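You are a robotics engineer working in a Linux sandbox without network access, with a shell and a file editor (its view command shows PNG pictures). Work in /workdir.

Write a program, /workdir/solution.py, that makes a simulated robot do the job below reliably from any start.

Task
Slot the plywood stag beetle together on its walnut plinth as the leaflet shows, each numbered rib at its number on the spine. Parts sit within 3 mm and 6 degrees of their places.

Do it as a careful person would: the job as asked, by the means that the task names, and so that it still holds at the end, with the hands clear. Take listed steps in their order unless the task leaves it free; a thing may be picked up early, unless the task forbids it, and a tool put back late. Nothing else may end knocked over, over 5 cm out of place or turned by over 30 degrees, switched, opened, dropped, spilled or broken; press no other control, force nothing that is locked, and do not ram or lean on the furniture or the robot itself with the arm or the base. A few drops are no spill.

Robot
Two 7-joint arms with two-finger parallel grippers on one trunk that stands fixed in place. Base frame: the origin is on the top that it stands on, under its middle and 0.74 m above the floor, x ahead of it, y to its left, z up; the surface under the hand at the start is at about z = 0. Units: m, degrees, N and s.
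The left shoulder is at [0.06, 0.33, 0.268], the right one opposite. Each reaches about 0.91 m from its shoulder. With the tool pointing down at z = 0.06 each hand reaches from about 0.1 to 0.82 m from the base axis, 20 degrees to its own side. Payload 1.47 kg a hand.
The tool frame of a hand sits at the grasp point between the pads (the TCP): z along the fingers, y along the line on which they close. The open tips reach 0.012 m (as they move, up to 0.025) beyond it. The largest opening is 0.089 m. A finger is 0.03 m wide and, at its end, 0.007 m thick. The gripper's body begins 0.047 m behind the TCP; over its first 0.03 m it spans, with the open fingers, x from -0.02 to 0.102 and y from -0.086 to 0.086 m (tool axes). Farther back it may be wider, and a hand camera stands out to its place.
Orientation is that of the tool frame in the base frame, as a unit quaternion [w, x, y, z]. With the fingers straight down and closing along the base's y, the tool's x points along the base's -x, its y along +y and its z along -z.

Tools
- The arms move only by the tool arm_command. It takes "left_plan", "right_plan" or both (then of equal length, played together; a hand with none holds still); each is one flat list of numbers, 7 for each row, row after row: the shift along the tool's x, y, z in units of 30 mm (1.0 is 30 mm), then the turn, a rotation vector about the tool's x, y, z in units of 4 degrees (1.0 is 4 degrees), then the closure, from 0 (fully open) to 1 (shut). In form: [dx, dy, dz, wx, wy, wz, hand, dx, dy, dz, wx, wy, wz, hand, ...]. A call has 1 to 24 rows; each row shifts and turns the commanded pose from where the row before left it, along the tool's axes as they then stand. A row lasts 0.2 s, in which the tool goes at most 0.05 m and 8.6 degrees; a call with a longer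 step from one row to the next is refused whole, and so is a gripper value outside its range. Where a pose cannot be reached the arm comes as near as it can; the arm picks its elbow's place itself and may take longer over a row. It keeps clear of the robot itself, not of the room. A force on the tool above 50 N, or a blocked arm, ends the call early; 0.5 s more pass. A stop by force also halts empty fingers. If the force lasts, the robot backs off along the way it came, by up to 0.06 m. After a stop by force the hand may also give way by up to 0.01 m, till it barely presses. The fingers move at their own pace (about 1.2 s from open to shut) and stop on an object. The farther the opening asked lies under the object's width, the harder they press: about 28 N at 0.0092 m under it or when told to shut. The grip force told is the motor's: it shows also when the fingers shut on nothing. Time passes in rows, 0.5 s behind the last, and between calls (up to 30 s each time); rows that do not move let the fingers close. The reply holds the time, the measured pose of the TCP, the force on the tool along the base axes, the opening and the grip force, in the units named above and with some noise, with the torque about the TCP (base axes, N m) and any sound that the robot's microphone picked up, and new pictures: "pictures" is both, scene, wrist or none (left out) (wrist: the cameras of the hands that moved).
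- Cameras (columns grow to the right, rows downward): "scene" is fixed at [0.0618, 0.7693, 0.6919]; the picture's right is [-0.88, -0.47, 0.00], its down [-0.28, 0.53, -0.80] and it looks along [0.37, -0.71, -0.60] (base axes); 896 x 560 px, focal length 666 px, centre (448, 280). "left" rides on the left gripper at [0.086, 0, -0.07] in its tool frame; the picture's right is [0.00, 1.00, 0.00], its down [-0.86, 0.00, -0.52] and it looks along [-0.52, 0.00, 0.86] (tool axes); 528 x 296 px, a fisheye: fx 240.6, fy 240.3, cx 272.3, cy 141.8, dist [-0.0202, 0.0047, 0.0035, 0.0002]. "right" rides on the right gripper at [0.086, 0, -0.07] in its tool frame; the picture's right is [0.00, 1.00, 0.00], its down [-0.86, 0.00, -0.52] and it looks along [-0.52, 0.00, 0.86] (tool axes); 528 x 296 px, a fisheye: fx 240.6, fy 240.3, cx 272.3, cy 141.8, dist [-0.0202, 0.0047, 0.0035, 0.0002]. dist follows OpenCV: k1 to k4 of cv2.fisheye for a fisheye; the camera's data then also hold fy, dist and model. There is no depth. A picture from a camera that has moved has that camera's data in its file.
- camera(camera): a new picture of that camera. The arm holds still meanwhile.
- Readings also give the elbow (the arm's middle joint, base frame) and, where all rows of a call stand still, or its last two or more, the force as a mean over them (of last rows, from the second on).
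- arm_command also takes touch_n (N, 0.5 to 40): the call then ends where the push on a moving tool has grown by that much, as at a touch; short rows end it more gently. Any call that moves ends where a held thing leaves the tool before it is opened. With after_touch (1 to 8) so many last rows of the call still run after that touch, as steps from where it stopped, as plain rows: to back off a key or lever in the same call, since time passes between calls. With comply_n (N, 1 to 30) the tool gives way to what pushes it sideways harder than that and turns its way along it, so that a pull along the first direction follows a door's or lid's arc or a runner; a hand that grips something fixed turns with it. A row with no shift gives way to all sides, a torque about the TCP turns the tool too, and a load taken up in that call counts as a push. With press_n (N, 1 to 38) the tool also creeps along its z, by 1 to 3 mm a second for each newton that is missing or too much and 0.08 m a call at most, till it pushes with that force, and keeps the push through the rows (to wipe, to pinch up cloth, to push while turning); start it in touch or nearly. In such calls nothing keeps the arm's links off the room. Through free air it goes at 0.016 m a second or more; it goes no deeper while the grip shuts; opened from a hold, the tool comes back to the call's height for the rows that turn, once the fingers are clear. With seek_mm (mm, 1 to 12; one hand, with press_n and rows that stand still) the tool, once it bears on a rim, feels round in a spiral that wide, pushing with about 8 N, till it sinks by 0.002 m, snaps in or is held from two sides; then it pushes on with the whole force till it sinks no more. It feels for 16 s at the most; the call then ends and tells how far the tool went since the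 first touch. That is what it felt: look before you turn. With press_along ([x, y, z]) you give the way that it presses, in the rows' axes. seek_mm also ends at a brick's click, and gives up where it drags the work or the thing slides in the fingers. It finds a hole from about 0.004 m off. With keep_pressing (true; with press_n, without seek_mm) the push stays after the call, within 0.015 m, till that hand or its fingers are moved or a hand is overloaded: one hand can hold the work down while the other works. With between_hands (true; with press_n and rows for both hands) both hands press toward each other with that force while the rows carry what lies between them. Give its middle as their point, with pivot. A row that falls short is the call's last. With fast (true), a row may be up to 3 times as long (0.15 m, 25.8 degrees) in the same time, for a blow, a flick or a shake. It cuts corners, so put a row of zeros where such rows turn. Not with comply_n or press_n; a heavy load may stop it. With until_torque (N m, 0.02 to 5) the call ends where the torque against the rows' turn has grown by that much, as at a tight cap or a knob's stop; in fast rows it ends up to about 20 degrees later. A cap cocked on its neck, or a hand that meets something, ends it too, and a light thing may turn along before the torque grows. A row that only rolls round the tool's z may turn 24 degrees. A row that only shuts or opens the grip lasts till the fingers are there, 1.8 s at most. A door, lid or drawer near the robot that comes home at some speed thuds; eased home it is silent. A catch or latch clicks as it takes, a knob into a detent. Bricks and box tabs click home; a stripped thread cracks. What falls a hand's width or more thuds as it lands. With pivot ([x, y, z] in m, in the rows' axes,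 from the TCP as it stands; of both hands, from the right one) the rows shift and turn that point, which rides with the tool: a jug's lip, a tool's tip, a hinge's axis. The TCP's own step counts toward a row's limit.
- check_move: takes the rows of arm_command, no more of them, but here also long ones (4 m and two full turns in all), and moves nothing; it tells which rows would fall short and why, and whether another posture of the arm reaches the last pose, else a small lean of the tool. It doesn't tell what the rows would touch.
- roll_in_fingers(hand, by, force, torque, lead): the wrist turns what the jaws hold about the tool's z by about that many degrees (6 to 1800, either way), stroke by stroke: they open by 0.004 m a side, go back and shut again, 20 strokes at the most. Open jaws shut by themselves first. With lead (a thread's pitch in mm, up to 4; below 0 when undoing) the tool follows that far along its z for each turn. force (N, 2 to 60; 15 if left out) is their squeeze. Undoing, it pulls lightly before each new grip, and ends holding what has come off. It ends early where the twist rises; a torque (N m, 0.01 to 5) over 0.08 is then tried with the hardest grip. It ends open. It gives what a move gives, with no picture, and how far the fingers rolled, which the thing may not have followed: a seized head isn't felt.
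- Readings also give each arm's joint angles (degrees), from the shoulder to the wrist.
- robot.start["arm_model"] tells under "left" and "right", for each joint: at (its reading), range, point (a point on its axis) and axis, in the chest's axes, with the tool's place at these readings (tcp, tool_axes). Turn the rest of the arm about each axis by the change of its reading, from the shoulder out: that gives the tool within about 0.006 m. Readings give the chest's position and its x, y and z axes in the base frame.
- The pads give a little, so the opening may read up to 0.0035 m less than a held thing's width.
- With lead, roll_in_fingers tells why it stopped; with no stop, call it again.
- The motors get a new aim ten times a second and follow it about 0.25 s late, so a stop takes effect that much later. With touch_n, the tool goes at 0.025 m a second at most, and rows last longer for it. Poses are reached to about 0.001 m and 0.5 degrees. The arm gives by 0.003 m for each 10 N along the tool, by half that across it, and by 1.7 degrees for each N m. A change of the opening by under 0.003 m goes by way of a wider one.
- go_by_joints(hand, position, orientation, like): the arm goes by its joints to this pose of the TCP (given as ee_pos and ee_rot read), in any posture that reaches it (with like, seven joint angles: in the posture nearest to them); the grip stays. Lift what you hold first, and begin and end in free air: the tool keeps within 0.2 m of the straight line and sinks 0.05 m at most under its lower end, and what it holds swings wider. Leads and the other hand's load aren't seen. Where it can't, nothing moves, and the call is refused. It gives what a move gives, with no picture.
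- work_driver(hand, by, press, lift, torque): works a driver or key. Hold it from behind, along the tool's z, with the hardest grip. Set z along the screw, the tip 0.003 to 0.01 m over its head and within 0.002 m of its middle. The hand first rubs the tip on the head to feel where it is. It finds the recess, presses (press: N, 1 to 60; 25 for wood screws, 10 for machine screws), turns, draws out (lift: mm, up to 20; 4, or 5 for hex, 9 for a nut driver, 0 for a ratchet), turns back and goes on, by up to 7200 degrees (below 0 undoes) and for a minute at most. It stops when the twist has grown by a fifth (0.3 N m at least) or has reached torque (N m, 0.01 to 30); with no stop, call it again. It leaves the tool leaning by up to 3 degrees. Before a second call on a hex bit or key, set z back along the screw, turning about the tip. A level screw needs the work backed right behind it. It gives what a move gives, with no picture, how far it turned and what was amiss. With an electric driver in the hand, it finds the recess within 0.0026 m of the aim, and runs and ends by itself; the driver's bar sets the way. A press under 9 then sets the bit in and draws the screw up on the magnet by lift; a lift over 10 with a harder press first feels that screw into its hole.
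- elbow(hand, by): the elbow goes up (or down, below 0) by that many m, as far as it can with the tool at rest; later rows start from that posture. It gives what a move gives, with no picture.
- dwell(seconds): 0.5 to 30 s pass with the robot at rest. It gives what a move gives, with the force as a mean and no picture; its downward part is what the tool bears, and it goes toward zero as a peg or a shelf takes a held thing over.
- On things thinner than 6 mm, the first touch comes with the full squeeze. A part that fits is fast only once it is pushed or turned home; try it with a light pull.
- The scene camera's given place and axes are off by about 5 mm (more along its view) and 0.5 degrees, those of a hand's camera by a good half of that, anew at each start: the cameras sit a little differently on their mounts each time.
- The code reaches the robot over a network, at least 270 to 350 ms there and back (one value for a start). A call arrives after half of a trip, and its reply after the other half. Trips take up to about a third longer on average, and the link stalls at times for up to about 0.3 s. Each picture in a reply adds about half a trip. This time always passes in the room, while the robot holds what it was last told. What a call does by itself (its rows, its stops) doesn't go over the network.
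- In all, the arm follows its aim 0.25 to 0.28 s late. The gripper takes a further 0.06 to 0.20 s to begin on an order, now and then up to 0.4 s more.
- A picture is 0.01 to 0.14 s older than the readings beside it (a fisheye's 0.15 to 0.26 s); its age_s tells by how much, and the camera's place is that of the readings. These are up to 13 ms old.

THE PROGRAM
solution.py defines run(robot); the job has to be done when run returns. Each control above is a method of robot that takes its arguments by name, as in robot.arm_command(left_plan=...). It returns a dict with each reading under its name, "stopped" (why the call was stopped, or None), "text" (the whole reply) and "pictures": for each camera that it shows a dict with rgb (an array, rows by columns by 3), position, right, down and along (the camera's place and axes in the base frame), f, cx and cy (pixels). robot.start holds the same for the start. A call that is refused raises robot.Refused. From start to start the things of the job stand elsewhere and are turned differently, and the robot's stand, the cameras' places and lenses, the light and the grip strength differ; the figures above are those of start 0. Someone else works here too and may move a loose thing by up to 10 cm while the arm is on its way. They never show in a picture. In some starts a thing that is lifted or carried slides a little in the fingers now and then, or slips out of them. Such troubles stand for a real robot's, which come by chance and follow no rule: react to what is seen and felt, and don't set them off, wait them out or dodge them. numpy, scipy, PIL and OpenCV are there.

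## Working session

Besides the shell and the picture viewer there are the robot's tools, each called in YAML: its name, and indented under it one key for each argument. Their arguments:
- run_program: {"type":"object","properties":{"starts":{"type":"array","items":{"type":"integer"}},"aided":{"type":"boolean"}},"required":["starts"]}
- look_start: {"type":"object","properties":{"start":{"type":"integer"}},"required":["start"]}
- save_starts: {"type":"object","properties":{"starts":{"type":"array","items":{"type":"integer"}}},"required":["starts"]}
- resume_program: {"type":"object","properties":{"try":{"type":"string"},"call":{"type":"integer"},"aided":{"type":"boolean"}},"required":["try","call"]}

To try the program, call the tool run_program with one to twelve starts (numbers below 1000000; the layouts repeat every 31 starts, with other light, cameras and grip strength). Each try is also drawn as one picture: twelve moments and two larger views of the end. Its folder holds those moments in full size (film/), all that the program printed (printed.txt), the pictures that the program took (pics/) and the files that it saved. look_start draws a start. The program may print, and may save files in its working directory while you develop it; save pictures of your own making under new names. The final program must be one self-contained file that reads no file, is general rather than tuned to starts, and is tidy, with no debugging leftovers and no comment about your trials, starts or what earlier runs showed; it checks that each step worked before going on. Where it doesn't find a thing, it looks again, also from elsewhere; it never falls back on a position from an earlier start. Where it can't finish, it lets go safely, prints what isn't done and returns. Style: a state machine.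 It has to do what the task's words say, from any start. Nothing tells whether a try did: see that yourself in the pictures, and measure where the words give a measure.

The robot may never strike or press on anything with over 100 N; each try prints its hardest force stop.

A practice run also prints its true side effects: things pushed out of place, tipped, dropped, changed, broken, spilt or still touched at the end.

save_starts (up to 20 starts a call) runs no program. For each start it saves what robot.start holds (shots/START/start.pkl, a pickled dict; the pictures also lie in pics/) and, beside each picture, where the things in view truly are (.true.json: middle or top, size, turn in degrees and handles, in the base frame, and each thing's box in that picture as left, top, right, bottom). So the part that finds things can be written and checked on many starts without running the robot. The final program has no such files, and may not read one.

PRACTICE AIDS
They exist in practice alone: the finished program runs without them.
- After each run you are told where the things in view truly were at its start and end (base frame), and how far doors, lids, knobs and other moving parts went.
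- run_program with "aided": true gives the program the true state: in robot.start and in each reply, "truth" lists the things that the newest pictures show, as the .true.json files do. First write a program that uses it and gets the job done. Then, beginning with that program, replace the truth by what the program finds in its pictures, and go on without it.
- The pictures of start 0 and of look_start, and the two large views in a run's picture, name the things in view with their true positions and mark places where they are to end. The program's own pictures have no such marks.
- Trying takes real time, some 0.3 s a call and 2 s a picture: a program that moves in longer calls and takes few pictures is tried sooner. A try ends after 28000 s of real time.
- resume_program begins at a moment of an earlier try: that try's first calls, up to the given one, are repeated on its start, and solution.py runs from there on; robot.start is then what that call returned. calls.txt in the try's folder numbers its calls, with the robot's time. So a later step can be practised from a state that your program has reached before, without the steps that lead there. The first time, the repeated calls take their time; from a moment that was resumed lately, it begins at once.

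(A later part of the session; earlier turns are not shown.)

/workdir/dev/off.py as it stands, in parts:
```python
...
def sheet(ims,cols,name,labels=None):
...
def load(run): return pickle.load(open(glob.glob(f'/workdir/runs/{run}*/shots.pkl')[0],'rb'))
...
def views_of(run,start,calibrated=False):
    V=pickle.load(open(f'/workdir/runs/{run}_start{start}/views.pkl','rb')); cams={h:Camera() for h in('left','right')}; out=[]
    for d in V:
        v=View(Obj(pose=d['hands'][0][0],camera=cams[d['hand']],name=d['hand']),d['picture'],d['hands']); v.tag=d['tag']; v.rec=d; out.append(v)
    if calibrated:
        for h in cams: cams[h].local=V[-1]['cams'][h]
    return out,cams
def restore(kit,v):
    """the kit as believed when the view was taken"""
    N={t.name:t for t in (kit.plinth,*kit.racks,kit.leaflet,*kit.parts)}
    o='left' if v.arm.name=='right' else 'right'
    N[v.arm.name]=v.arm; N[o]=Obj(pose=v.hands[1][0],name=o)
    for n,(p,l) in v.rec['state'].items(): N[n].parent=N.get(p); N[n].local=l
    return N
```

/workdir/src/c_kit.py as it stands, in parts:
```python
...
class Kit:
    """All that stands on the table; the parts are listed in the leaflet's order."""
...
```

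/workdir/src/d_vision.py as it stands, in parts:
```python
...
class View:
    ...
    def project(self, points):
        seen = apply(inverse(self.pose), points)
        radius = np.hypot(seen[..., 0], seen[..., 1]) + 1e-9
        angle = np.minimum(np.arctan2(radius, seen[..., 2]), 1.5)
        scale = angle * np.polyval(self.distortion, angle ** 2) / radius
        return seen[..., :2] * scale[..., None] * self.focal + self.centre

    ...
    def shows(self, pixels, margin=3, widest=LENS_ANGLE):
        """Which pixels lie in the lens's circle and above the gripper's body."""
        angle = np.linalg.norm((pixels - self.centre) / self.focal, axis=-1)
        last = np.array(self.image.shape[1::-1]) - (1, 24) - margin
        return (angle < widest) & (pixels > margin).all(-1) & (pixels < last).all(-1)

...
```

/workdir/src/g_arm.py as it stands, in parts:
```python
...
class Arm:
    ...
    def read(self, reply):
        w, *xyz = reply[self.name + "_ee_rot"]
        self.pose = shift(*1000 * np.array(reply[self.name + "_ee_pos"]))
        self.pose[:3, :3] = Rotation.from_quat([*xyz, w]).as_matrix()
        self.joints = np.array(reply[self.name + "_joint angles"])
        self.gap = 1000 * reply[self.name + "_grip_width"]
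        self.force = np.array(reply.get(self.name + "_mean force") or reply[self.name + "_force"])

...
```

run_program:
  starts: [0,1,2,3,4,5,6,7,8,9,10]
  aided: true

```text
start 0: the program ran to its end; ended at 99 s after 37 calls; force stops 0; side effects: none; picture: runs/013_start0/film.png
truly, at the start (base frame, m): walnut plinth middle [0.31, -0.072, 0.012], turned -91.0 degrees; wide leg arch middle [0.461, 0.227, 0.036], turned -93.0 degrees; medium leg arch middle [0.471, 0.353, 0.035], turned -93.0 degrees; narrow leg arch middle [0.421, 0.229, 0.035], turned -93.0 degrees; shell rib middle [0.301, 0.361, 0.022], turned -93.0 degrees; shell rib middle [0.301, 0.235, 0.026], turned -93.0 degrees; shell rib middle [0.369, 0.358, 0.03], turned -93.0 degrees; shell rib middle [0.437, 0.355, 0.032], turned -93.0 degrees; shell rib middle [0.381, 0.231, 0.033], turned -93.0 degrees; shell rib middle [0.403, 0.356, 0.032], turned -93.0 degrees; chest rib middle [0.341, 0.233, 0.028], turned -93.0 degrees; chest rib middle [0.335, 0.359, 0.026], turned -93.0 degrees; neck piece middle [0.189, 0.055, 0.012], turned 28.0 degrees; feeler piece middle [0.261, 0.237, 0.023], turned -93.0 degrees; spine piece middle [0.465, -0.379, 0.042], turned -81.0 degrees; wing rail middle [0.411, -0.323, 0.026], turned -81.0 degrees
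truly, at the end (base frame, m): walnut plinth middle [0.31, -0.072, 0.012], turned -91.0 degrees; wide leg arch middle [0.461, 0.227, 0.036], turned -93.0 degrees; medium leg arch middle [0.471, 0.353, 0.035], turned -93.0 degrees; narrow leg arch middle [0.421, 0.229, 0.035], turned -93.0 degrees; shell rib middle [0.301, 0.361, 0.022], turned -93.0 degrees; shell rib middle [0.301, 0.235, 0.026], turned -93.0 degrees; shell rib middle [0.369, 0.358, 0.03], turned -93.0 degrees; shell rib middle [0.437, 0.355, 0.032], turned -93.0 degrees; shell rib middle [0.381, 0.231, 0.033], turned -93.0 degrees; shell rib middle [0.403, 0.356, 0.032], turned -93.0 degrees; chest rib middle [0.341, 0.233, 0.028], turned -93.0 degrees; chest rib middle [0.335, 0.359, 0.026], turned -93.0 degrees; neck piece middle [0.189, 0.055, 0.012], turned 28.0 degrees; feeler piece middle [0.261, 0.237, 0.023], turned -93.0 degrees; spine piece middle [0.465, -0.379, 0.042], turned -81.0 degrees; wing rail middle [0.411, -0.323, 0.026], turned -81.0 degrees

start 1: the program ran to its end; ended at 100 s after 39 calls; force stops 0; side effects: none; picture: runs/013_start1/film.png
truly, at the start (base frame, m): walnut plinth middle [0.318, 0.172, 0.012], turned -66.0 degrees; wide leg arch middle [0.461, 0.422, 0.036], turned -90.0 degrees; medium leg arch middle [0.465, 0.548, 0.035], turned -90.0 degrees; narrow leg arch middle [0.421, 0.422, 0.035], turned -90.0 degrees; shell rib middle [0.295, 0.548, 0.022], turned -90.0 degrees; shell rib middle [0.301, 0.422, 0.026], turned -90.0 degrees; shell rib middle [0.363, 0.548, 0.03], turned -90.0 degrees; shell rib middle [0.431, 0.548, 0.032], turned -90.0 degrees; shell rib middle [0.381, 0.422, 0.033], turned -90.0 degrees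; shell rib middle [0.397, 0.548, 0.032], turned -90.0 degrees; chest rib middle [0.341, 0.422, 0.028], turned -90.0 degrees; chest rib middle [0.329, 0.548, 0.026], turned -90.0 degrees; neck piece middle [0.602, 0.431, 0.012], turned 167.0 degrees; feeler piece middle [0.261, 0.422, 0.023], turned -90.0 degrees; spine piece middle [0.463, -0.157, 0.042], turned -90.0 degrees; wing rail middle [0.418, -0.093, 0.026], turned -90.0 degrees
truly, at the end (base frame, m): walnut plinth middle [0.318, 0.172, 0.012], turned -66.0 degrees; wide leg arch middle [0.461, 0.422, 0.036], turned -90.0 degrees; medium leg arch middle [0.465, 0.548, 0.035], turned -90.0 degrees; narrow leg arch middle [0.421, 0.422, 0.035], turned -90.0 degrees; shell rib middle [0.295, 0.548, 0.022], turned -90.0 degrees; shell rib middle [0.301, 0.422, 0.026], turned -90.0 degrees; shell rib middle [0.363, 0.548, 0.03], turned -90.0 degrees; shell rib middle [0.431, 0.548, 0.032], turned -90.0 degrees; shell rib middle [0.381, 0.422, 0.033], turned -90.0 degrees; shell rib middle [0.397, 0.548, 0.032], turned -90.0 degrees; chest rib middle [0.341, 0.422, 0.028], turned -90.0 degrees; chest rib middle [0.329, 0.548, 0.026], turned -90.0 degrees; neck piece middle [0.602, 0.431, 0.012], turned 167.0 degrees; feeler piece middle [0.261, 0.422, 0.023], turned -90.0 degrees; spine piece middle [0.463, -0.157, 0.042], turned -90.0 degrees; wing rail middle [0.418, -0.093, 0.026], turned -90.0 degrees
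the right eye is not to be seen

start 2: the program ran to its end; ended at 140 s after 79 calls; force stops 0; side effects: none; picture: runs/013_start2/film.png
truly, at the start (base frame, m): walnut plinth middle [0.249, 0.167, 0.012], turned -133.0 degrees; wide leg arch middle [0.474, 0.421, 0.036], turned -89.0 degrees; medium leg arch middle [0.475, 0.547, 0.035], turned -89.0 degrees; narrow leg arch middle [0.434, 0.42, 0.035], turned -89.0 degrees; shell rib middle [0.306, 0.543, 0.022], turned -89.0 degrees; shell rib middle [0.314, 0.417, 0.026], turned -89.0 degrees; shell rib middle [0.374, 0.544, 0.03], turned -89.0 degrees; shell rib middle [0.442, 0.546, 0.032], turned -89.0 degrees; shell rib middle [0.394, 0.419, 0.033], turned -89.0 degrees; shell rib middle [0.408, 0.545, 0.032], turned -89.0 degrees; chest rib middle [0.354, 0.418, 0.028], turned -89.0 degrees; chest rib middle [0.34, 0.544, 0.026], turned -89.0 degrees; neck piece middle [0.17, 0.579, 0.012], turned 49.0 degrees; feeler piece middle [0.274, 0.416, 0.023], turned -89.0 degrees; spine piece middle [0.47, -0.154, 0.042], turned -83.0 degrees; wing rail middle [0.417, -0.097, 0.026], turned -83.0 degrees
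truly, at the end (base frame, m): walnut plinth middle [0.249, 0.167, 0.012], turned -133.0 degrees; wide leg arch middle [0.474, 0.421, 0.036], turned -89.0 degrees; medium leg arch middle [0.475, 0.547, 0.035], turned -89.0 degrees; narrow leg arch middle [0.434, 0.42, 0.035], turned -89.0 degrees; shell rib middle [0.306, 0.543, 0.022], turned -89.0 degrees; shell rib middle [0.314, 0.417, 0.026], turned -89.0 degrees; shell rib middle [0.374, 0.544, 0.03], turned -89.0 degrees; shell rib middle [0.442, 0.546, 0.032], turned -89.0 degrees; shell rib middle [0.394, 0.419, 0.033], turned -89.0 degrees; shell rib middle [0.408, 0.545, 0.032], turned -89.0 degrees; chest rib middle [0.354, 0.418, 0.028], turned -89.0 degrees; chest rib middle [0.34, 0.544, 0.026], turned -89.0 degrees; neck piece middle [0.17, 0.579, 0.012], turned 49.0 degrees; feeler piece middle [0.274, 0.416, 0.023], turned -89.0 degrees; spine piece middle [0.47, -0.154, 0.042], turned -83.0 degrees; wing rail middle [0.417, -0.097, 0.026], turned -83.0 degrees
the left eye is not to be seen
the right eye is not to be seen

start 3: the program ran to its end; ended at 107 s after 45 calls; force stops 0; side effects: none; picture: runs/013_start3/film.png
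truly, at the start (base frame, m): walnut plinth middle [0.279, 0.205, 0.012], turned -157.0 degrees; wide leg arch middle [0.466, 0.418, 0.036], turned -93.0 degrees; medium leg arch middle [0.476, 0.544, 0.035], turned -93.0 degrees; narrow leg arch middle [0.426, 0.42, 0.035], turned -93.0 degrees; shell rib middle [0.306, 0.551, 0.022], turned -93.0 degrees; shell rib middle [0.306, 0.425, 0.026], turned -93.0 degrees; shell rib middle [0.374, 0.548, 0.03], turned -93.0 degrees; shell rib middle [0.442, 0.545, 0.032], turned -93.0 degrees; shell rib middle [0.386, 0.421, 0.033], turned -93.0 degrees; shell rib middle [0.408, 0.547, 0.032], turned -93.0 degrees; chest rib middle [0.346, 0.423, 0.028], turned -93.0 degrees; chest rib middle [0.34, 0.55, 0.026], turned -93.0 degrees; neck piece middle [0.389, 0.633, 0.012], turned -35.0 degrees; feeler piece middle [0.266, 0.427, 0.023], turned -93.0 degrees; spine piece middle [0.45, -0.154, 0.042], turned -92.0 degrees; wing rail middle [0.407, -0.089, 0.026], turned -92.0 degrees
truly, at the end (base frame, m): walnut plinth middle [0.279, 0.205, 0.012], turned -157.0 degrees; wide leg arch middle [0.466, 0.418, 0.036], turned -93.0 degrees; medium leg arch middle [0.476, 0.544, 0.035], turned -93.0 degrees; narrow leg arch middle [0.426, 0.42, 0.035], turned -93.0 degrees; shell rib middle [0.306, 0.551, 0.022], turned -93.0 degrees; shell rib middle [0.306, 0.425, 0.026], turned -93.0 degrees; shell rib middle [0.374, 0.548, 0.03], turned -93.0 degrees; shell rib middle [0.442, 0.545, 0.032], turned -93.0 degrees; shell rib middle [0.386, 0.421, 0.033], turned -93.0 degrees; shell rib middle [0.408, 0.547, 0.032], turned -93.0 degrees; chest rib middle [0.346, 0.423, 0.028], turned -93.0 degrees; chest rib middle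 [0.34, 0.55, 0.026], turned -93.0 degrees; neck piece middle [0.389, 0.633, 0.012], turned -35.0 degrees; feeler piece middle [0.266, 0.427, 0.023], turned -93.0 degrees; spine piece middle [0.45, -0.154, 0.042], turned -92.0 degrees; wing rail middle [0.407, -0.089, 0.026], turned -92.0 degrees
the left eye is not to be seen
the right eye is not to be seen

start 4: the program ran to its end; ended at 117 s after 46 calls; force stops 0; side effects: none; picture: runs/013_start4/film.png
truly, at the start (base frame, m): walnut plinth middle [0.293, -0.083, 0.012], turned -30.0 degrees; wide leg arch middle [0.461, 0.122, 0.036], turned -90.0 degrees; medium leg arch middle [0.465, 0.248, 0.035], turned -90.0 degrees; narrow leg arch middle [0.421, 0.122, 0.035], turned -90.0 degrees; shell rib middle [0.295, 0.248, 0.022], turned -90.0 degrees; shell rib middle [0.301, 0.122, 0.026], turned -90.0 degrees; shell rib middle [0.363, 0.248, 0.03], turned -90.0 degrees; shell rib middle [0.431, 0.248, 0.032], turned -90.0 degrees; shell rib middle [0.381, 0.122, 0.033], turned -90.0 degrees; shell rib middle [0.397, 0.248, 0.032], turned -90.0 degrees; chest rib middle [0.341, 0.122, 0.028], turned -90.0 degrees; chest rib middle [0.329, 0.248, 0.026], turned -90.0 degrees; neck piece middle [0.522, 0.232, 0.012], turned -175.0 degrees; feeler piece middle [0.261, 0.122, 0.023], turned -90.0 degrees; spine piece middle [0.474, -0.451, 0.042], turned -89.0 degrees; wing rail middle [0.428, -0.388, 0.026], turned -89.0 degrees
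truly, at the end (base frame, m): walnut plinth middle [0.293, -0.083, 0.012], turned -30.0 degrees; wide leg arch middle [0.461, 0.122, 0.036], turned -90.0 degrees; medium leg arch middle [0.465, 0.248, 0.035], turned -90.0 degrees; narrow leg arch middle [0.421, 0.122, 0.035], turned -90.0 degrees; shell rib middle [0.295, 0.248, 0.022], turned -90.0 degrees; shell rib middle [0.301, 0.122, 0.026], turned -90.0 degrees; shell rib middle [0.363, 0.248, 0.03], turned -90.0 degrees; shell rib middle [0.431, 0.248, 0.032], turned -90.0 degrees; shell rib middle [0.381, 0.122, 0.033], turned -90.0 degrees; shell rib middle [0.397, 0.248, 0.032], turned -90.0 degrees; chest rib middle [0.341, 0.122, 0.028], turned -90.0 degrees; chest rib middle [0.329, 0.248, 0.026], turned -90.0 degrees; neck piece middle [0.522, 0.232, 0.012], turned -175.0 degrees; feeler piece middle [0.261, 0.122, 0.023], turned -90.0 degrees; spine piece middle [0.474, -0.451, 0.042], turned -89.0 degrees; wing rail middle [0.428, -0.388, 0.026], turned -89.0 degrees
the left eye is not to be seen
the right eye is not to be seen
the neck is not to be seen

start 5: the program ran to its end; ended at 97 s after 36 calls; force stops 0; side effects: none; picture: runs/013_start5/film.png
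truly, at the start (base frame, m): walnut plinth middle [0.374, -0.088, 0.012], turned 172.0 degrees; wide leg arch middle [0.456, 0.126, 0.036], turned -96.0 degrees; medium leg arch middle [0.473, 0.251, 0.035], turned -96.0 degrees; narrow leg arch middle [0.416, 0.131, 0.035], turned -96.0 degrees; shell rib middle [0.304, 0.269, 0.022], turned -96.0 degrees; shell rib middle [0.296, 0.143, 0.026], turned -96.0 degrees; shell rib middle [0.371, 0.262, 0.03], turned -96.0 degrees; shell rib middle [0.439, 0.255, 0.032], turned -96.0 degrees; shell rib middle [0.376, 0.135, 0.033], turned -96.0 degrees; shell rib middle [0.405, 0.258, 0.032], turned -96.0 degrees; chest rib middle [0.336, 0.139, 0.028], turned -96.0 degrees; chest rib middle [0.337, 0.265, 0.026], turned -96.0 degrees; neck piece middle [0.211, -0.11, 0.012], turned -55.0 degrees; feeler piece middle [0.257, 0.147, 0.023], turned -96.0 degrees; spine piece middle [0.428, -0.452, 0.042], turned -83.0 degrees; wing rail middle [0.375, -0.394, 0.026], turned -83.0 degrees
truly, at the end (base frame, m): walnut plinth middle [0.374, -0.088, 0.012], turned 172.0 degrees; wide leg arch middle [0.456, 0.126, 0.036], turned -96.0 degrees; medium leg arch middle [0.473, 0.251, 0.035], turned -96.0 degrees; narrow leg arch middle [0.416, 0.131, 0.035], turned -96.0 degrees; shell rib middle [0.304, 0.269, 0.022], turned -96.0 degrees; shell rib middle [0.296, 0.143, 0.026], turned -96.0 degrees; shell rib middle [0.371, 0.262, 0.03], turned -96.0 degrees; shell rib middle [0.376, 0.135, 0.033], turned -96.0 degrees; chest rib middle [0.336, 0.139, 0.028], turned -96.0 degrees; chest rib middle [0.337, 0.265, 0.026], turned -96.0 degrees; neck piece middle [0.211, -0.11, 0.012], turned -55.0 degrees; feeler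 piece middle [0.257, 0.147, 0.023], turned -96.0 degrees; spine piece middle [0.428, -0.452, 0.042], turned -83.0 degrees; wing rail middle [0.375, -0.394, 0.026], turned -83.0 degrees; wing rail middle [0.391, -0.517, 0.026], turned -83.0 degrees; title plate middle [0.331, -0.4, 0.022], turned -83.0 degrees
the right eye is not to be seen

start 6: the program ran to its end; ended at 123 s after 48 calls; force stops 0; side effects: none; picture: runs/013_start6/film.png
truly, at the start (base frame, m): walnut plinth middle [0.204, -0.091, 0.012], turned 159.0 degrees; wide leg arch middle [0.467, 0.148, 0.036], turned -86.0 degrees; medium leg arch middle [0.463, 0.274, 0.035], turned -86.0 degrees; narrow leg arch middle [0.427, 0.145, 0.035], turned -86.0 degrees; shell rib middle [0.293, 0.263, 0.022], turned -86.0 degrees; shell rib middle [0.308, 0.137, 0.026], turned -86.0 degrees; shell rib middle [0.361, 0.267, 0.03], turned -86.0 degrees; shell rib middle [0.429, 0.272, 0.032], turned -86.0 degrees; shell rib middle [0.387, 0.143, 0.033], turned -86.0 degrees; shell rib middle [0.395, 0.27, 0.032], turned -86.0 degrees; chest rib middle [0.348, 0.14, 0.028], turned -86.0 degrees; chest rib middle [0.327, 0.265, 0.026], turned -86.0 degrees; neck piece middle [0.157, 0.089, 0.012], turned -139.0 degrees; feeler piece middle [0.268, 0.135, 0.023], turned -86.0 degrees; spine piece middle [0.424, -0.46, 0.042], turned -102.0 degrees; wing rail middle [0.393, -0.389, 0.026], turned -102.0 degrees
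truly, at the end (base frame, m): walnut plinth middle [0.204, -0.091, 0.012], turned 159.0 degrees; wide leg arch middle [0.467, 0.148, 0.036], turned -86.0 degrees; medium leg arch middle [0.463, 0.274, 0.035], turned -86.0 degrees; narrow leg arch middle [0.427, 0.145, 0.035], turned -86.0 degrees; shell rib middle [0.293, 0.263, 0.022], turned -86.0 degrees; shell rib middle [0.308, 0.137, 0.026], turned -86.0 degrees; shell rib middle [0.361, 0.267, 0.03], turned -86.0 degrees; shell rib middle [0.429, 0.272, 0.032], turned -86.0 degrees; shell rib middle [0.387, 0.143, 0.033], turned -86.0 degrees; shell rib middle [0.395, 0.27, 0.032], turned -86.0 degrees; chest rib middle [0.348, 0.14, 0.028], turned -86.0 degrees; chest rib middle [0.327, 0.265, 0.026], turned -86.0 degrees; neck piece middle [0.157, 0.089, 0.012], turned -139.0 degrees; feeler piece middle [0.268, 0.135, 0.023], turned -86.0 degrees; spine piece middle [0.424, -0.46, 0.042], turned -102.0 degrees; wing rail middle [0.393, -0.389, 0.026], turned -102.0 degrees
the left eye is not to be seen
the right eye is not to be seen

start 7: the program ran to its end; ended at 103 s after 54 calls; force stops 0; side effects: none; picture: runs/013_start7/film.png
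truly, at the start (base frame, m): walnut plinth middle [0.244, 0.264, 0.012], turned -90.0 degrees; wide leg arch middle [0.422, 0.536, 0.036], turned -90.0 degrees; medium leg arch middle [0.427, 0.662, 0.035], turned -90.0 degrees; narrow leg arch middle [0.382, 0.536, 0.035], turned -90.0 degrees; shell rib middle [0.257, 0.663, 0.022], turned -90.0 degrees; shell rib middle [0.262, 0.537, 0.026], turned -90.0 degrees; shell rib middle [0.325, 0.663, 0.03], turned -90.0 degrees; shell rib middle [0.393, 0.662, 0.032], turned -90.0 degrees; shell rib middle [0.342, 0.537, 0.033], turned -90.0 degrees; shell rib middle [0.359, 0.663, 0.032], turned -90.0 degrees; chest rib middle [0.302, 0.537, 0.028], turned -90.0 degrees; chest rib middle [0.291, 0.663, 0.026], turned -90.0 degrees; neck piece middle [0.149, 0.497, 0.012], turned 47.0 degrees; feeler piece middle [0.222, 0.537, 0.023], turned -90.0 degrees; spine piece middle [0.368, -0.113, 0.042], turned -91.0 degrees; wing rail middle [0.324, -0.049, 0.026], turned -91.0 degrees
truly, at the end (base frame, m): walnut plinth middle [0.244, 0.264, 0.012], turned -90.0 degrees; wide leg arch middle [0.422, 0.536, 0.036], turned -90.0 degrees; medium leg arch middle [0.427, 0.662, 0.035], turned -90.0 degrees; narrow leg arch middle [0.382, 0.536, 0.035], turned -90.0 degrees; shell rib middle [0.257, 0.663, 0.022], turned -90.0 degrees; shell rib middle [0.262, 0.537, 0.026], turned -90.0 degrees; shell rib middle [0.325, 0.663, 0.03], turned -90.0 degrees; shell rib middle [0.393, 0.662, 0.032], turned -90.0 degrees; shell rib middle [0.342, 0.537, 0.033], turned -90.0 degrees; shell rib middle [0.359, 0.663, 0.032], turned -90.0 degrees; chest rib middle [0.302, 0.537, 0.028], turned -90.0 degrees; chest rib middle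 [0.291, 0.663, 0.026], turned -90.0 degrees; neck piece middle [0.149, 0.497, 0.012], turned 47.0 degrees; feeler piece middle [0.222, 0.537, 0.023], turned -90.0 degrees; spine piece middle [0.368, -0.113, 0.042], turned -91.0 degrees; wing rail middle [0.324, -0.049, 0.026], turned -91.0 degrees
the right eye is not to be seen

start 8: the program ran to its end; ended at 129 s after 66 calls; force stops 0; side effects: none; picture: runs/013_start8/film.png
truly, at the start (base frame, m): walnut plinth middle [0.246, 0.159, 0.012], turned -164.0 degrees; wide leg arch middle [0.461, 0.422, 0.036], turned -90.0 degrees; medium leg arch middle [0.465, 0.548, 0.035], turned -90.0 degrees; narrow leg arch middle [0.421, 0.422, 0.035], turned -90.0 degrees; shell rib middle [0.295, 0.548, 0.022], turned -90.0 degrees; shell rib middle [0.301, 0.422, 0.026], turned -90.0 degrees; shell rib middle [0.363, 0.548, 0.03], turned -90.0 degrees; shell rib middle [0.431, 0.548, 0.032], turned -90.0 degrees; shell rib middle [0.381, 0.422, 0.033], turned -90.0 degrees; shell rib middle [0.397, 0.548, 0.032], turned -90.0 degrees; chest rib middle [0.341, 0.422, 0.028], turned -90.0 degrees; chest rib middle [0.329, 0.548, 0.026], turned -90.0 degrees; neck piece middle [0.532, 0.439, 0.012], turned -11.0 degrees; feeler piece middle [0.261, 0.422, 0.023], turned -90.0 degrees; spine piece middle [0.473, -0.152, 0.042], turned -94.0 degrees; wing rail middle [0.433, -0.085, 0.026], turned -94.0 degrees
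truly, at the end (base frame, m): walnut plinth middle [0.246, 0.159, 0.012], turned -164.0 degrees; wide leg arch middle [0.461, 0.422, 0.036], turned -90.0 degrees; medium leg arch middle [0.465, 0.548, 0.035], turned -90.0 degrees; narrow leg arch middle [0.421, 0.422, 0.035], turned -90.0 degrees; shell rib middle [0.295, 0.548, 0.022], turned -90.0 degrees; shell rib middle [0.301, 0.422, 0.026], turned -90.0 degrees; shell rib middle [0.363, 0.548, 0.03], turned -90.0 degrees; shell rib middle [0.431, 0.548, 0.032], turned -90.0 degrees; shell rib middle [0.381, 0.422, 0.033], turned -90.0 degrees; shell rib middle [0.397, 0.548, 0.032], turned -90.0 degrees; chest rib middle [0.341, 0.422, 0.028], turned -90.0 degrees; chest rib middle [0.329, 0.548, 0.026], turned -90.0 degrees; neck piece middle [0.532, 0.439, 0.012], turned -11.0 degrees; feeler piece middle [0.261, 0.422, 0.023], turned -90.0 degrees; spine piece middle [0.473, -0.152, 0.042], turned -94.0 degrees; wing rail middle [0.433, -0.085, 0.026], turned -94.0 degrees
the right eye is not to be seen

start 9: the program ran to its end; ended at 128 s after 54 calls; force stops 0; side effects: none; picture: runs/013_start9/film.png
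truly, at the start (base frame, m): walnut plinth middle [0.27, -0.086, 0.012], turned 156.0 degrees; wide leg arch middle [0.461, 0.122, 0.036], turned -90.0 degrees; medium leg arch middle [0.465, 0.248, 0.035], turned -90.0 degrees; narrow leg arch middle [0.421, 0.122, 0.035], turned -90.0 degrees; shell rib middle [0.295, 0.248, 0.022], turned -90.0 degrees; shell rib middle [0.301, 0.122, 0.026], turned -90.0 degrees; shell rib middle [0.363, 0.248, 0.03], turned -90.0 degrees; shell rib middle [0.431, 0.248, 0.032], turned -90.0 degrees; shell rib middle [0.381, 0.122, 0.033], turned -90.0 degrees; shell rib middle [0.397, 0.248, 0.032], turned -90.0 degrees; chest rib middle [0.341, 0.122, 0.028], turned -90.0 degrees; chest rib middle [0.329, 0.248, 0.026], turned -90.0 degrees; neck piece middle [0.185, 0.119, 0.012], turned -136.0 degrees; feeler piece middle [0.261, 0.122, 0.023], turned -90.0 degrees; spine piece middle [0.421, -0.453, 0.042], turned -86.0 degrees; wing rail middle [0.371, -0.393, 0.026], turned -86.0 degrees
truly, at the end (base frame, m): walnut plinth middle [0.27, -0.086, 0.012], turned 156.0 degrees; wide leg arch middle [0.461, 0.122, 0.036], turned -90.0 degrees; medium leg arch middle [0.465, 0.248, 0.035], turned -90.0 degrees; narrow leg arch middle [0.421, 0.122, 0.035], turned -90.0 degrees; shell rib middle [0.295, 0.248, 0.022], turned -90.0 degrees; shell rib middle [0.301, 0.122, 0.026], turned -90.0 degrees; shell rib middle [0.363, 0.248, 0.03], turned -90.0 degrees; shell rib middle [0.431, 0.248, 0.032], turned -90.0 degrees; shell rib middle [0.381, 0.122, 0.033], turned -90.0 degrees; shell rib middle [0.397, 0.248, 0.032], turned -90.0 degrees; chest rib middle [0.341, 0.122, 0.028], turned -90.0 degrees; chest rib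 middle [0.329, 0.248, 0.026], turned -90.0 degrees; neck piece middle [0.185, 0.119, 0.012], turned -136.0 degrees; feeler piece middle [0.261, 0.122, 0.023], turned -90.0 degrees; spine piece middle [0.421, -0.453, 0.042], turned -86.0 degrees; wing rail middle [0.371, -0.393, 0.026], turned -86.0 degrees
the left eye is not to be seen
the right eye is not to be seen
the neck is not to be seen

start 10: the program ran to its end; ended at 133 s after 66 calls; force stops 0; side effects: none; picture: runs/013_start10/film.png
truly, at the start (base frame, m): walnut plinth middle [0.204, 0.148, 0.012], turned -163.0 degrees; wide leg arch middle [0.477, 0.464, 0.036], turned -89.0 degrees; medium leg arch middle [0.48, 0.591, 0.035], turned -89.0 degrees; narrow leg arch middle [0.437, 0.464, 0.035], turned -89.0 degrees; shell rib middle [0.31, 0.589, 0.022], turned -89.0 degrees; shell rib middle [0.317, 0.463, 0.026], turned -89.0 degrees; shell rib middle [0.378, 0.589, 0.03], turned -89.0 degrees; shell rib middle [0.446, 0.59, 0.032], turned -89.0 degrees; shell rib middle [0.397, 0.464, 0.033], turned -89.0 degrees; shell rib middle [0.412, 0.59, 0.032], turned -89.0 degrees; chest rib middle [0.357, 0.463, 0.028], turned -89.0 degrees; chest rib middle [0.344, 0.589, 0.026], turned -89.0 degrees; neck piece middle [0.186, 0.418, 0.012], turned -60.0 degrees; feeler piece middle [0.277, 0.462, 0.023], turned -89.0 degrees; spine piece middle [0.463, -0.157, 0.042], turned -90.0 degrees; wing rail middle [0.418, -0.093, 0.026], turned -90.0 degrees
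truly, at the end (base frame, m): walnut plinth middle [0.204, 0.148, 0.012], turned -163.0 degrees; wide leg arch middle [0.477, 0.464, 0.036], turned -89.0 degrees; medium leg arch middle [0.48, 0.591, 0.035], turned -89.0 degrees; narrow leg arch middle [0.437, 0.464, 0.035], turned -89.0 degrees; shell rib middle [0.31, 0.589, 0.022], turned -89.0 degrees; shell rib middle [0.317, 0.463, 0.026], turned -89.0 degrees; shell rib middle [0.378, 0.589, 0.03], turned -89.0 degrees; shell rib middle [0.446, 0.59, 0.032], turned -89.0 degrees; shell rib middle [0.397, 0.464, 0.033], turned -89.0 degrees; shell rib middle [0.412, 0.59, 0.032], turned -89.0 degrees; chest rib middle [0.357, 0.463, 0.028], turned -89.0 degrees; chest rib middle [0.344, 0.589, 0.026], turned -89.0 degrees; neck piece middle [0.186, 0.418, 0.012], turned -60.0 degrees; feeler piece middle [0.277, 0.462, 0.023], turned -89.0 degrees; spine piece middle [0.463, -0.157, 0.042], turned -90.0 degrees; wing rail middle [0.418, -0.093, 0.026], turned -90.0 degrees
the right eye is not to be seen
the neck is not to be seen
```

```bash
cd /workdir && cat > dev/t10.py <<'EOF'
exec(open('/workdir/dev/off.py').read())
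ims=[];lab=[]
for s in range(11):
    V,c=views_of('013',s,True); kit=Kit()
    for k,v in enumerate(V):
        if 'eye' in v.tag or v.tag=='neck':
            N=restore(kit,v); p=N[v.tag]; px=v.project(p.centre)
            r=22 if 'eye' in v.tag else 44
            im=cv2.getRectSubPix(v.image,(2*r,2*r),tuple(px.tolist())); ims.append(cv2.resize(im,(176,176),interpolation=cv2.INTER_CUBIC)); lab.append(f'{s} v{k} {v.tag}')
sheet(ims[:50],10,'sv',lab)
EOF
python dev/t10.py; grep -c REFUSED runs/013*/log.txt | tr '\n' ' '; grep -h "out of reach" runs/013*/log.txt | cut -c1-260 | head -8
```

```text
runs/013_start0/log.txt:0 runs/013_start1/log.txt:0 runs/013_start10/log.txt:0 runs/013_start2/log.txt:0 runs/013_start3/log.txt:0 runs/013_start4/log.txt:0 runs/013_start5/log.txt:0 runs/013_start6/log.txt:0 runs/013_start7/log.txt:0 runs/013_start8/log.txt:0 runs/013_start9/log.txt:0    #23 t=59 r r4  at [201.  150.2 177.2] err [  0.1  -0.2 -72.8] F [-0.1 -0.1  0. ] gap 88.6  right hand out of reach, approached as far as the arm can: row 2 (row 2: the arm would meet the other arm; short by 0.02 m and 0.0 degrees)
   #24 t=60 r r6  at [201.  150.2 177.2] err [   0.     0.  -152.8] F [ 0.2 -0.2 -0.3] gap 88.6  right hand out of reach, approached as far as the arm can: row 1 (row 1: the arm would meet the other arm; short by 0.027 m and 0.0 degrees)
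   #25 t=61 r r3  at [201.  150.2 177.2] err [  0.    0.  -72.8] F [-0.3  0.   0.6] gap 88.6  right hand out of reach, approached as far as the arm can: row 1 (row 1: the arm would meet the other arm; short by 0.024 m and 0.0 degrees)
   #26 t=62 r r6  at [201.  150.2 177.2] err [   0.     0.  -152.8] F [-0.3 -0.6  0.1] gap 88.6  right hand out of reach, approached as far as the arm can: row 1 (row 1: the arm would meet the other arm; short by 0.025 m and 0.0 degrees)
   #27 t=63 r r3  at [201.  150.2 177.2] err [  0.    0.  -72.8] F [0.4 0.5 0.4] gap 88.6  right hand out of reach, approached as far as the arm can: row 1 (row 1: the arm would meet the other arm; short by 0.025 m and 0.0 degrees)
   #28 t=64 r r6  at [201.  150.2 177.2] err [   0.     0.  -152.8] F [-0.3  0.5 -0.2] gap 88.6  right hand out of reach, approached as far as the arm can: row 1 (row 1: the arm would meet the other arm; short by 0.026 m and 0.0 degrees)
   #29 t=66 r r3  at [201.  150.2 177.2] err [  0.    0.  -72.8] F [-0.2  0.2 -0.4] gap 88.6  right hand out of reach, approached as far as the arm can: row 1 (row 1: the arm would meet the other arm; short by 0.023 m and 0.0 degrees)
   #30 t=67 r r6  at [200.9 150.2 177.2] err [  -0.1    0.  -152.8] F [ 0.1  0.  -1. ] gap 88.6  right hand out of reach, approached as far as the arm can: row 1 (row 1: the arm would meet the other arm; short by 0.026 m and 0.0 degrees)
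```

View /workdir/pics/sv.png

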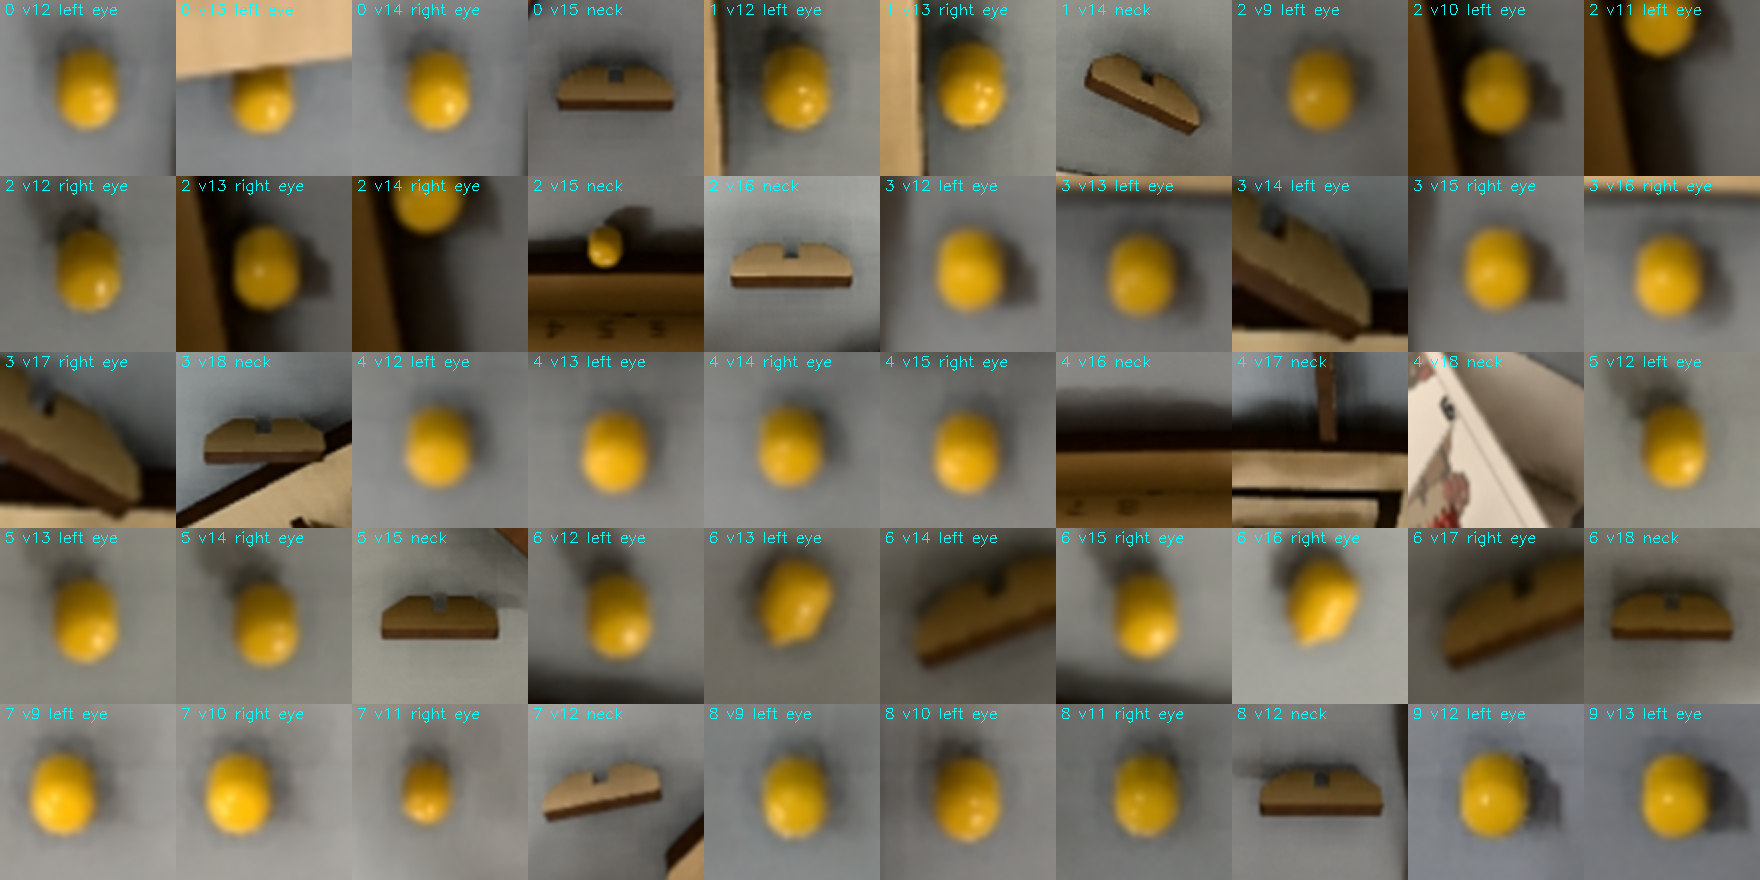

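```bash
cd /workdir && cat > dev/t10.py <<'EOF'
exec(open('/workdir/dev/off.py').read())
seen=set()
for s in range(11):
    V,c=views_of('013',s,True)
    for k,v in enumerate(V):
        for t in v.rec['truth'] or []:
            key=(s,t['name'],tuple(t['centre'])) if 'eye' in t['name'] else t['name']
            if key not in seen: seen.add(key); print(s,k,{a:b for a,b in t.items() if a not in('box','boxes')})
V,c=views_of('013',6,True); kit=Kit(); N=restore(kit,V[13]); P=N['left eye'].centre; print(P)
ims=[]
for v in V:
    px=v.project(P)
    if v.shows(px): ims.append(cv2.resize(cv2.getRectSubPix(v.image,(36,36),tuple(px.tolist())),(180,180),interpolation=cv2.INTER_CUBIC))
ims=ims[:10]
for p in load('009'):
    if 'eye' in p['tag']: print(p['tag'])
for r in ('005','006','007'):
    print([p.get('tag') for p in load(r)])
sheet(ims,10,'sv')
EOF
python dev/t10.py | cut -c1-600
```

```text
0 0 {'name': 'walnut plinth', 'centre': [0.31, -0.072, 0.012], 'size': [0.228, 0.154, 0.024], 'yaw': -91.0, 'tilt': 0, 'foot_top_z': [0.0, 0.024]}
0 0 {'name': 'wide leg arch', 'centre': [0.461, 0.227, 0.036], 'size': [0.114, 0.006, 0.059], 'yaw': -93.0, 'tilt': 0, 'foot_top_z': [0.006, 0.065]}
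0 0 {'name': 'medium leg arch', 'centre': [0.471, 0.353, 0.035], 'size': [0.102, 0.006, 0.059], 'yaw': -93.0, 'tilt': 0, 'foot_top_z': [0.006, 0.065]}
0 0 {'name': 'narrow leg arch', 'centre': [0.421, 0.229, 0.035], 'size': [0.09, 0.006, 0.059], 'yaw': -93.0, 'tilt': 0, 'foot_top_z': [0.006, 0.065]}
0 0 {'name': 'shell rib', 'centre': [0.301, 0.361, 0.022], 'size': [0.044, 0.006, 0.032], 'yaw': -93.0, 'tilt': 0, 'foot_top_z': [0.006, 0.038]}
0 0 {'name': 'chest rib', 'centre': [0.341, 0.233, 0.028], 'size': [0.078, 0.006, 0.044], 'yaw': -93.0, 'tilt': 0, 'foot_top_z': [0.006, 0.05]}
0 0 {'name': 'neck piece', 'centre': [0.189, 0.055, 0.012], 'size': [0.048, 0.006, 0.024], 'yaw': 28.0, 'tilt': 0, 'foot_top_z': [0.0, 0.024]}
0 0 {'name': 'feeler piece', 'centre': [0.261, 0.237, 0.023], 'size': [0.093, 0.006, 0.034], 'yaw': -93.0, 'tilt': 0, 'foot_top_z': [0.006, 0.04]}
0 0 {'name': 'spine piece', 'centre': [0.465, -0.379, 0.042], 'size': [0.253, 0.006, 0.073], 'yaw': -81.0, 'tilt': 0, 'foot_top_z': [0.006, 0.079]}
0 0 {'name': 'wing rail', 'centre': [0.411, -0.323, 0.026], 'size': [0.09, 0.006, 0.04], 'yaw': -81.0, 'tilt': 0, 'foot_top_z': [0.006, 0.046]}
[ 439.65 -266.84   10.  ]
['leaf00', 'leaf10', 'leaf20', 'leaf21', 'leaf11', 'leaf01', 'plinth', 'rackL', 'leaf02', 'leaf12', 'leaf22', 'leaf23', 'leaf13', 'leaf03', 'rackR']
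['c', 'c', 'c', 'c', 'c', 'c', 'c', 'c', 'c', 'c', 'c', 'c', 'c', 'c', 'c', 'c', 'c', 'c', 'c', 'c', 'c', 'c', 'c', 'c', 'c', 'c']
['L top', 'feeler', 'arch', 'L obl', 'R top', 'head', 'R top2', 'spine a', 'spine b', 'R obl', 'head side', 'eye', 'hand side', 'hand back open', 'g0', 'g0.3', 'g0.6', 'g0.8', 'g0.93', 'g1', 'closed side']
```

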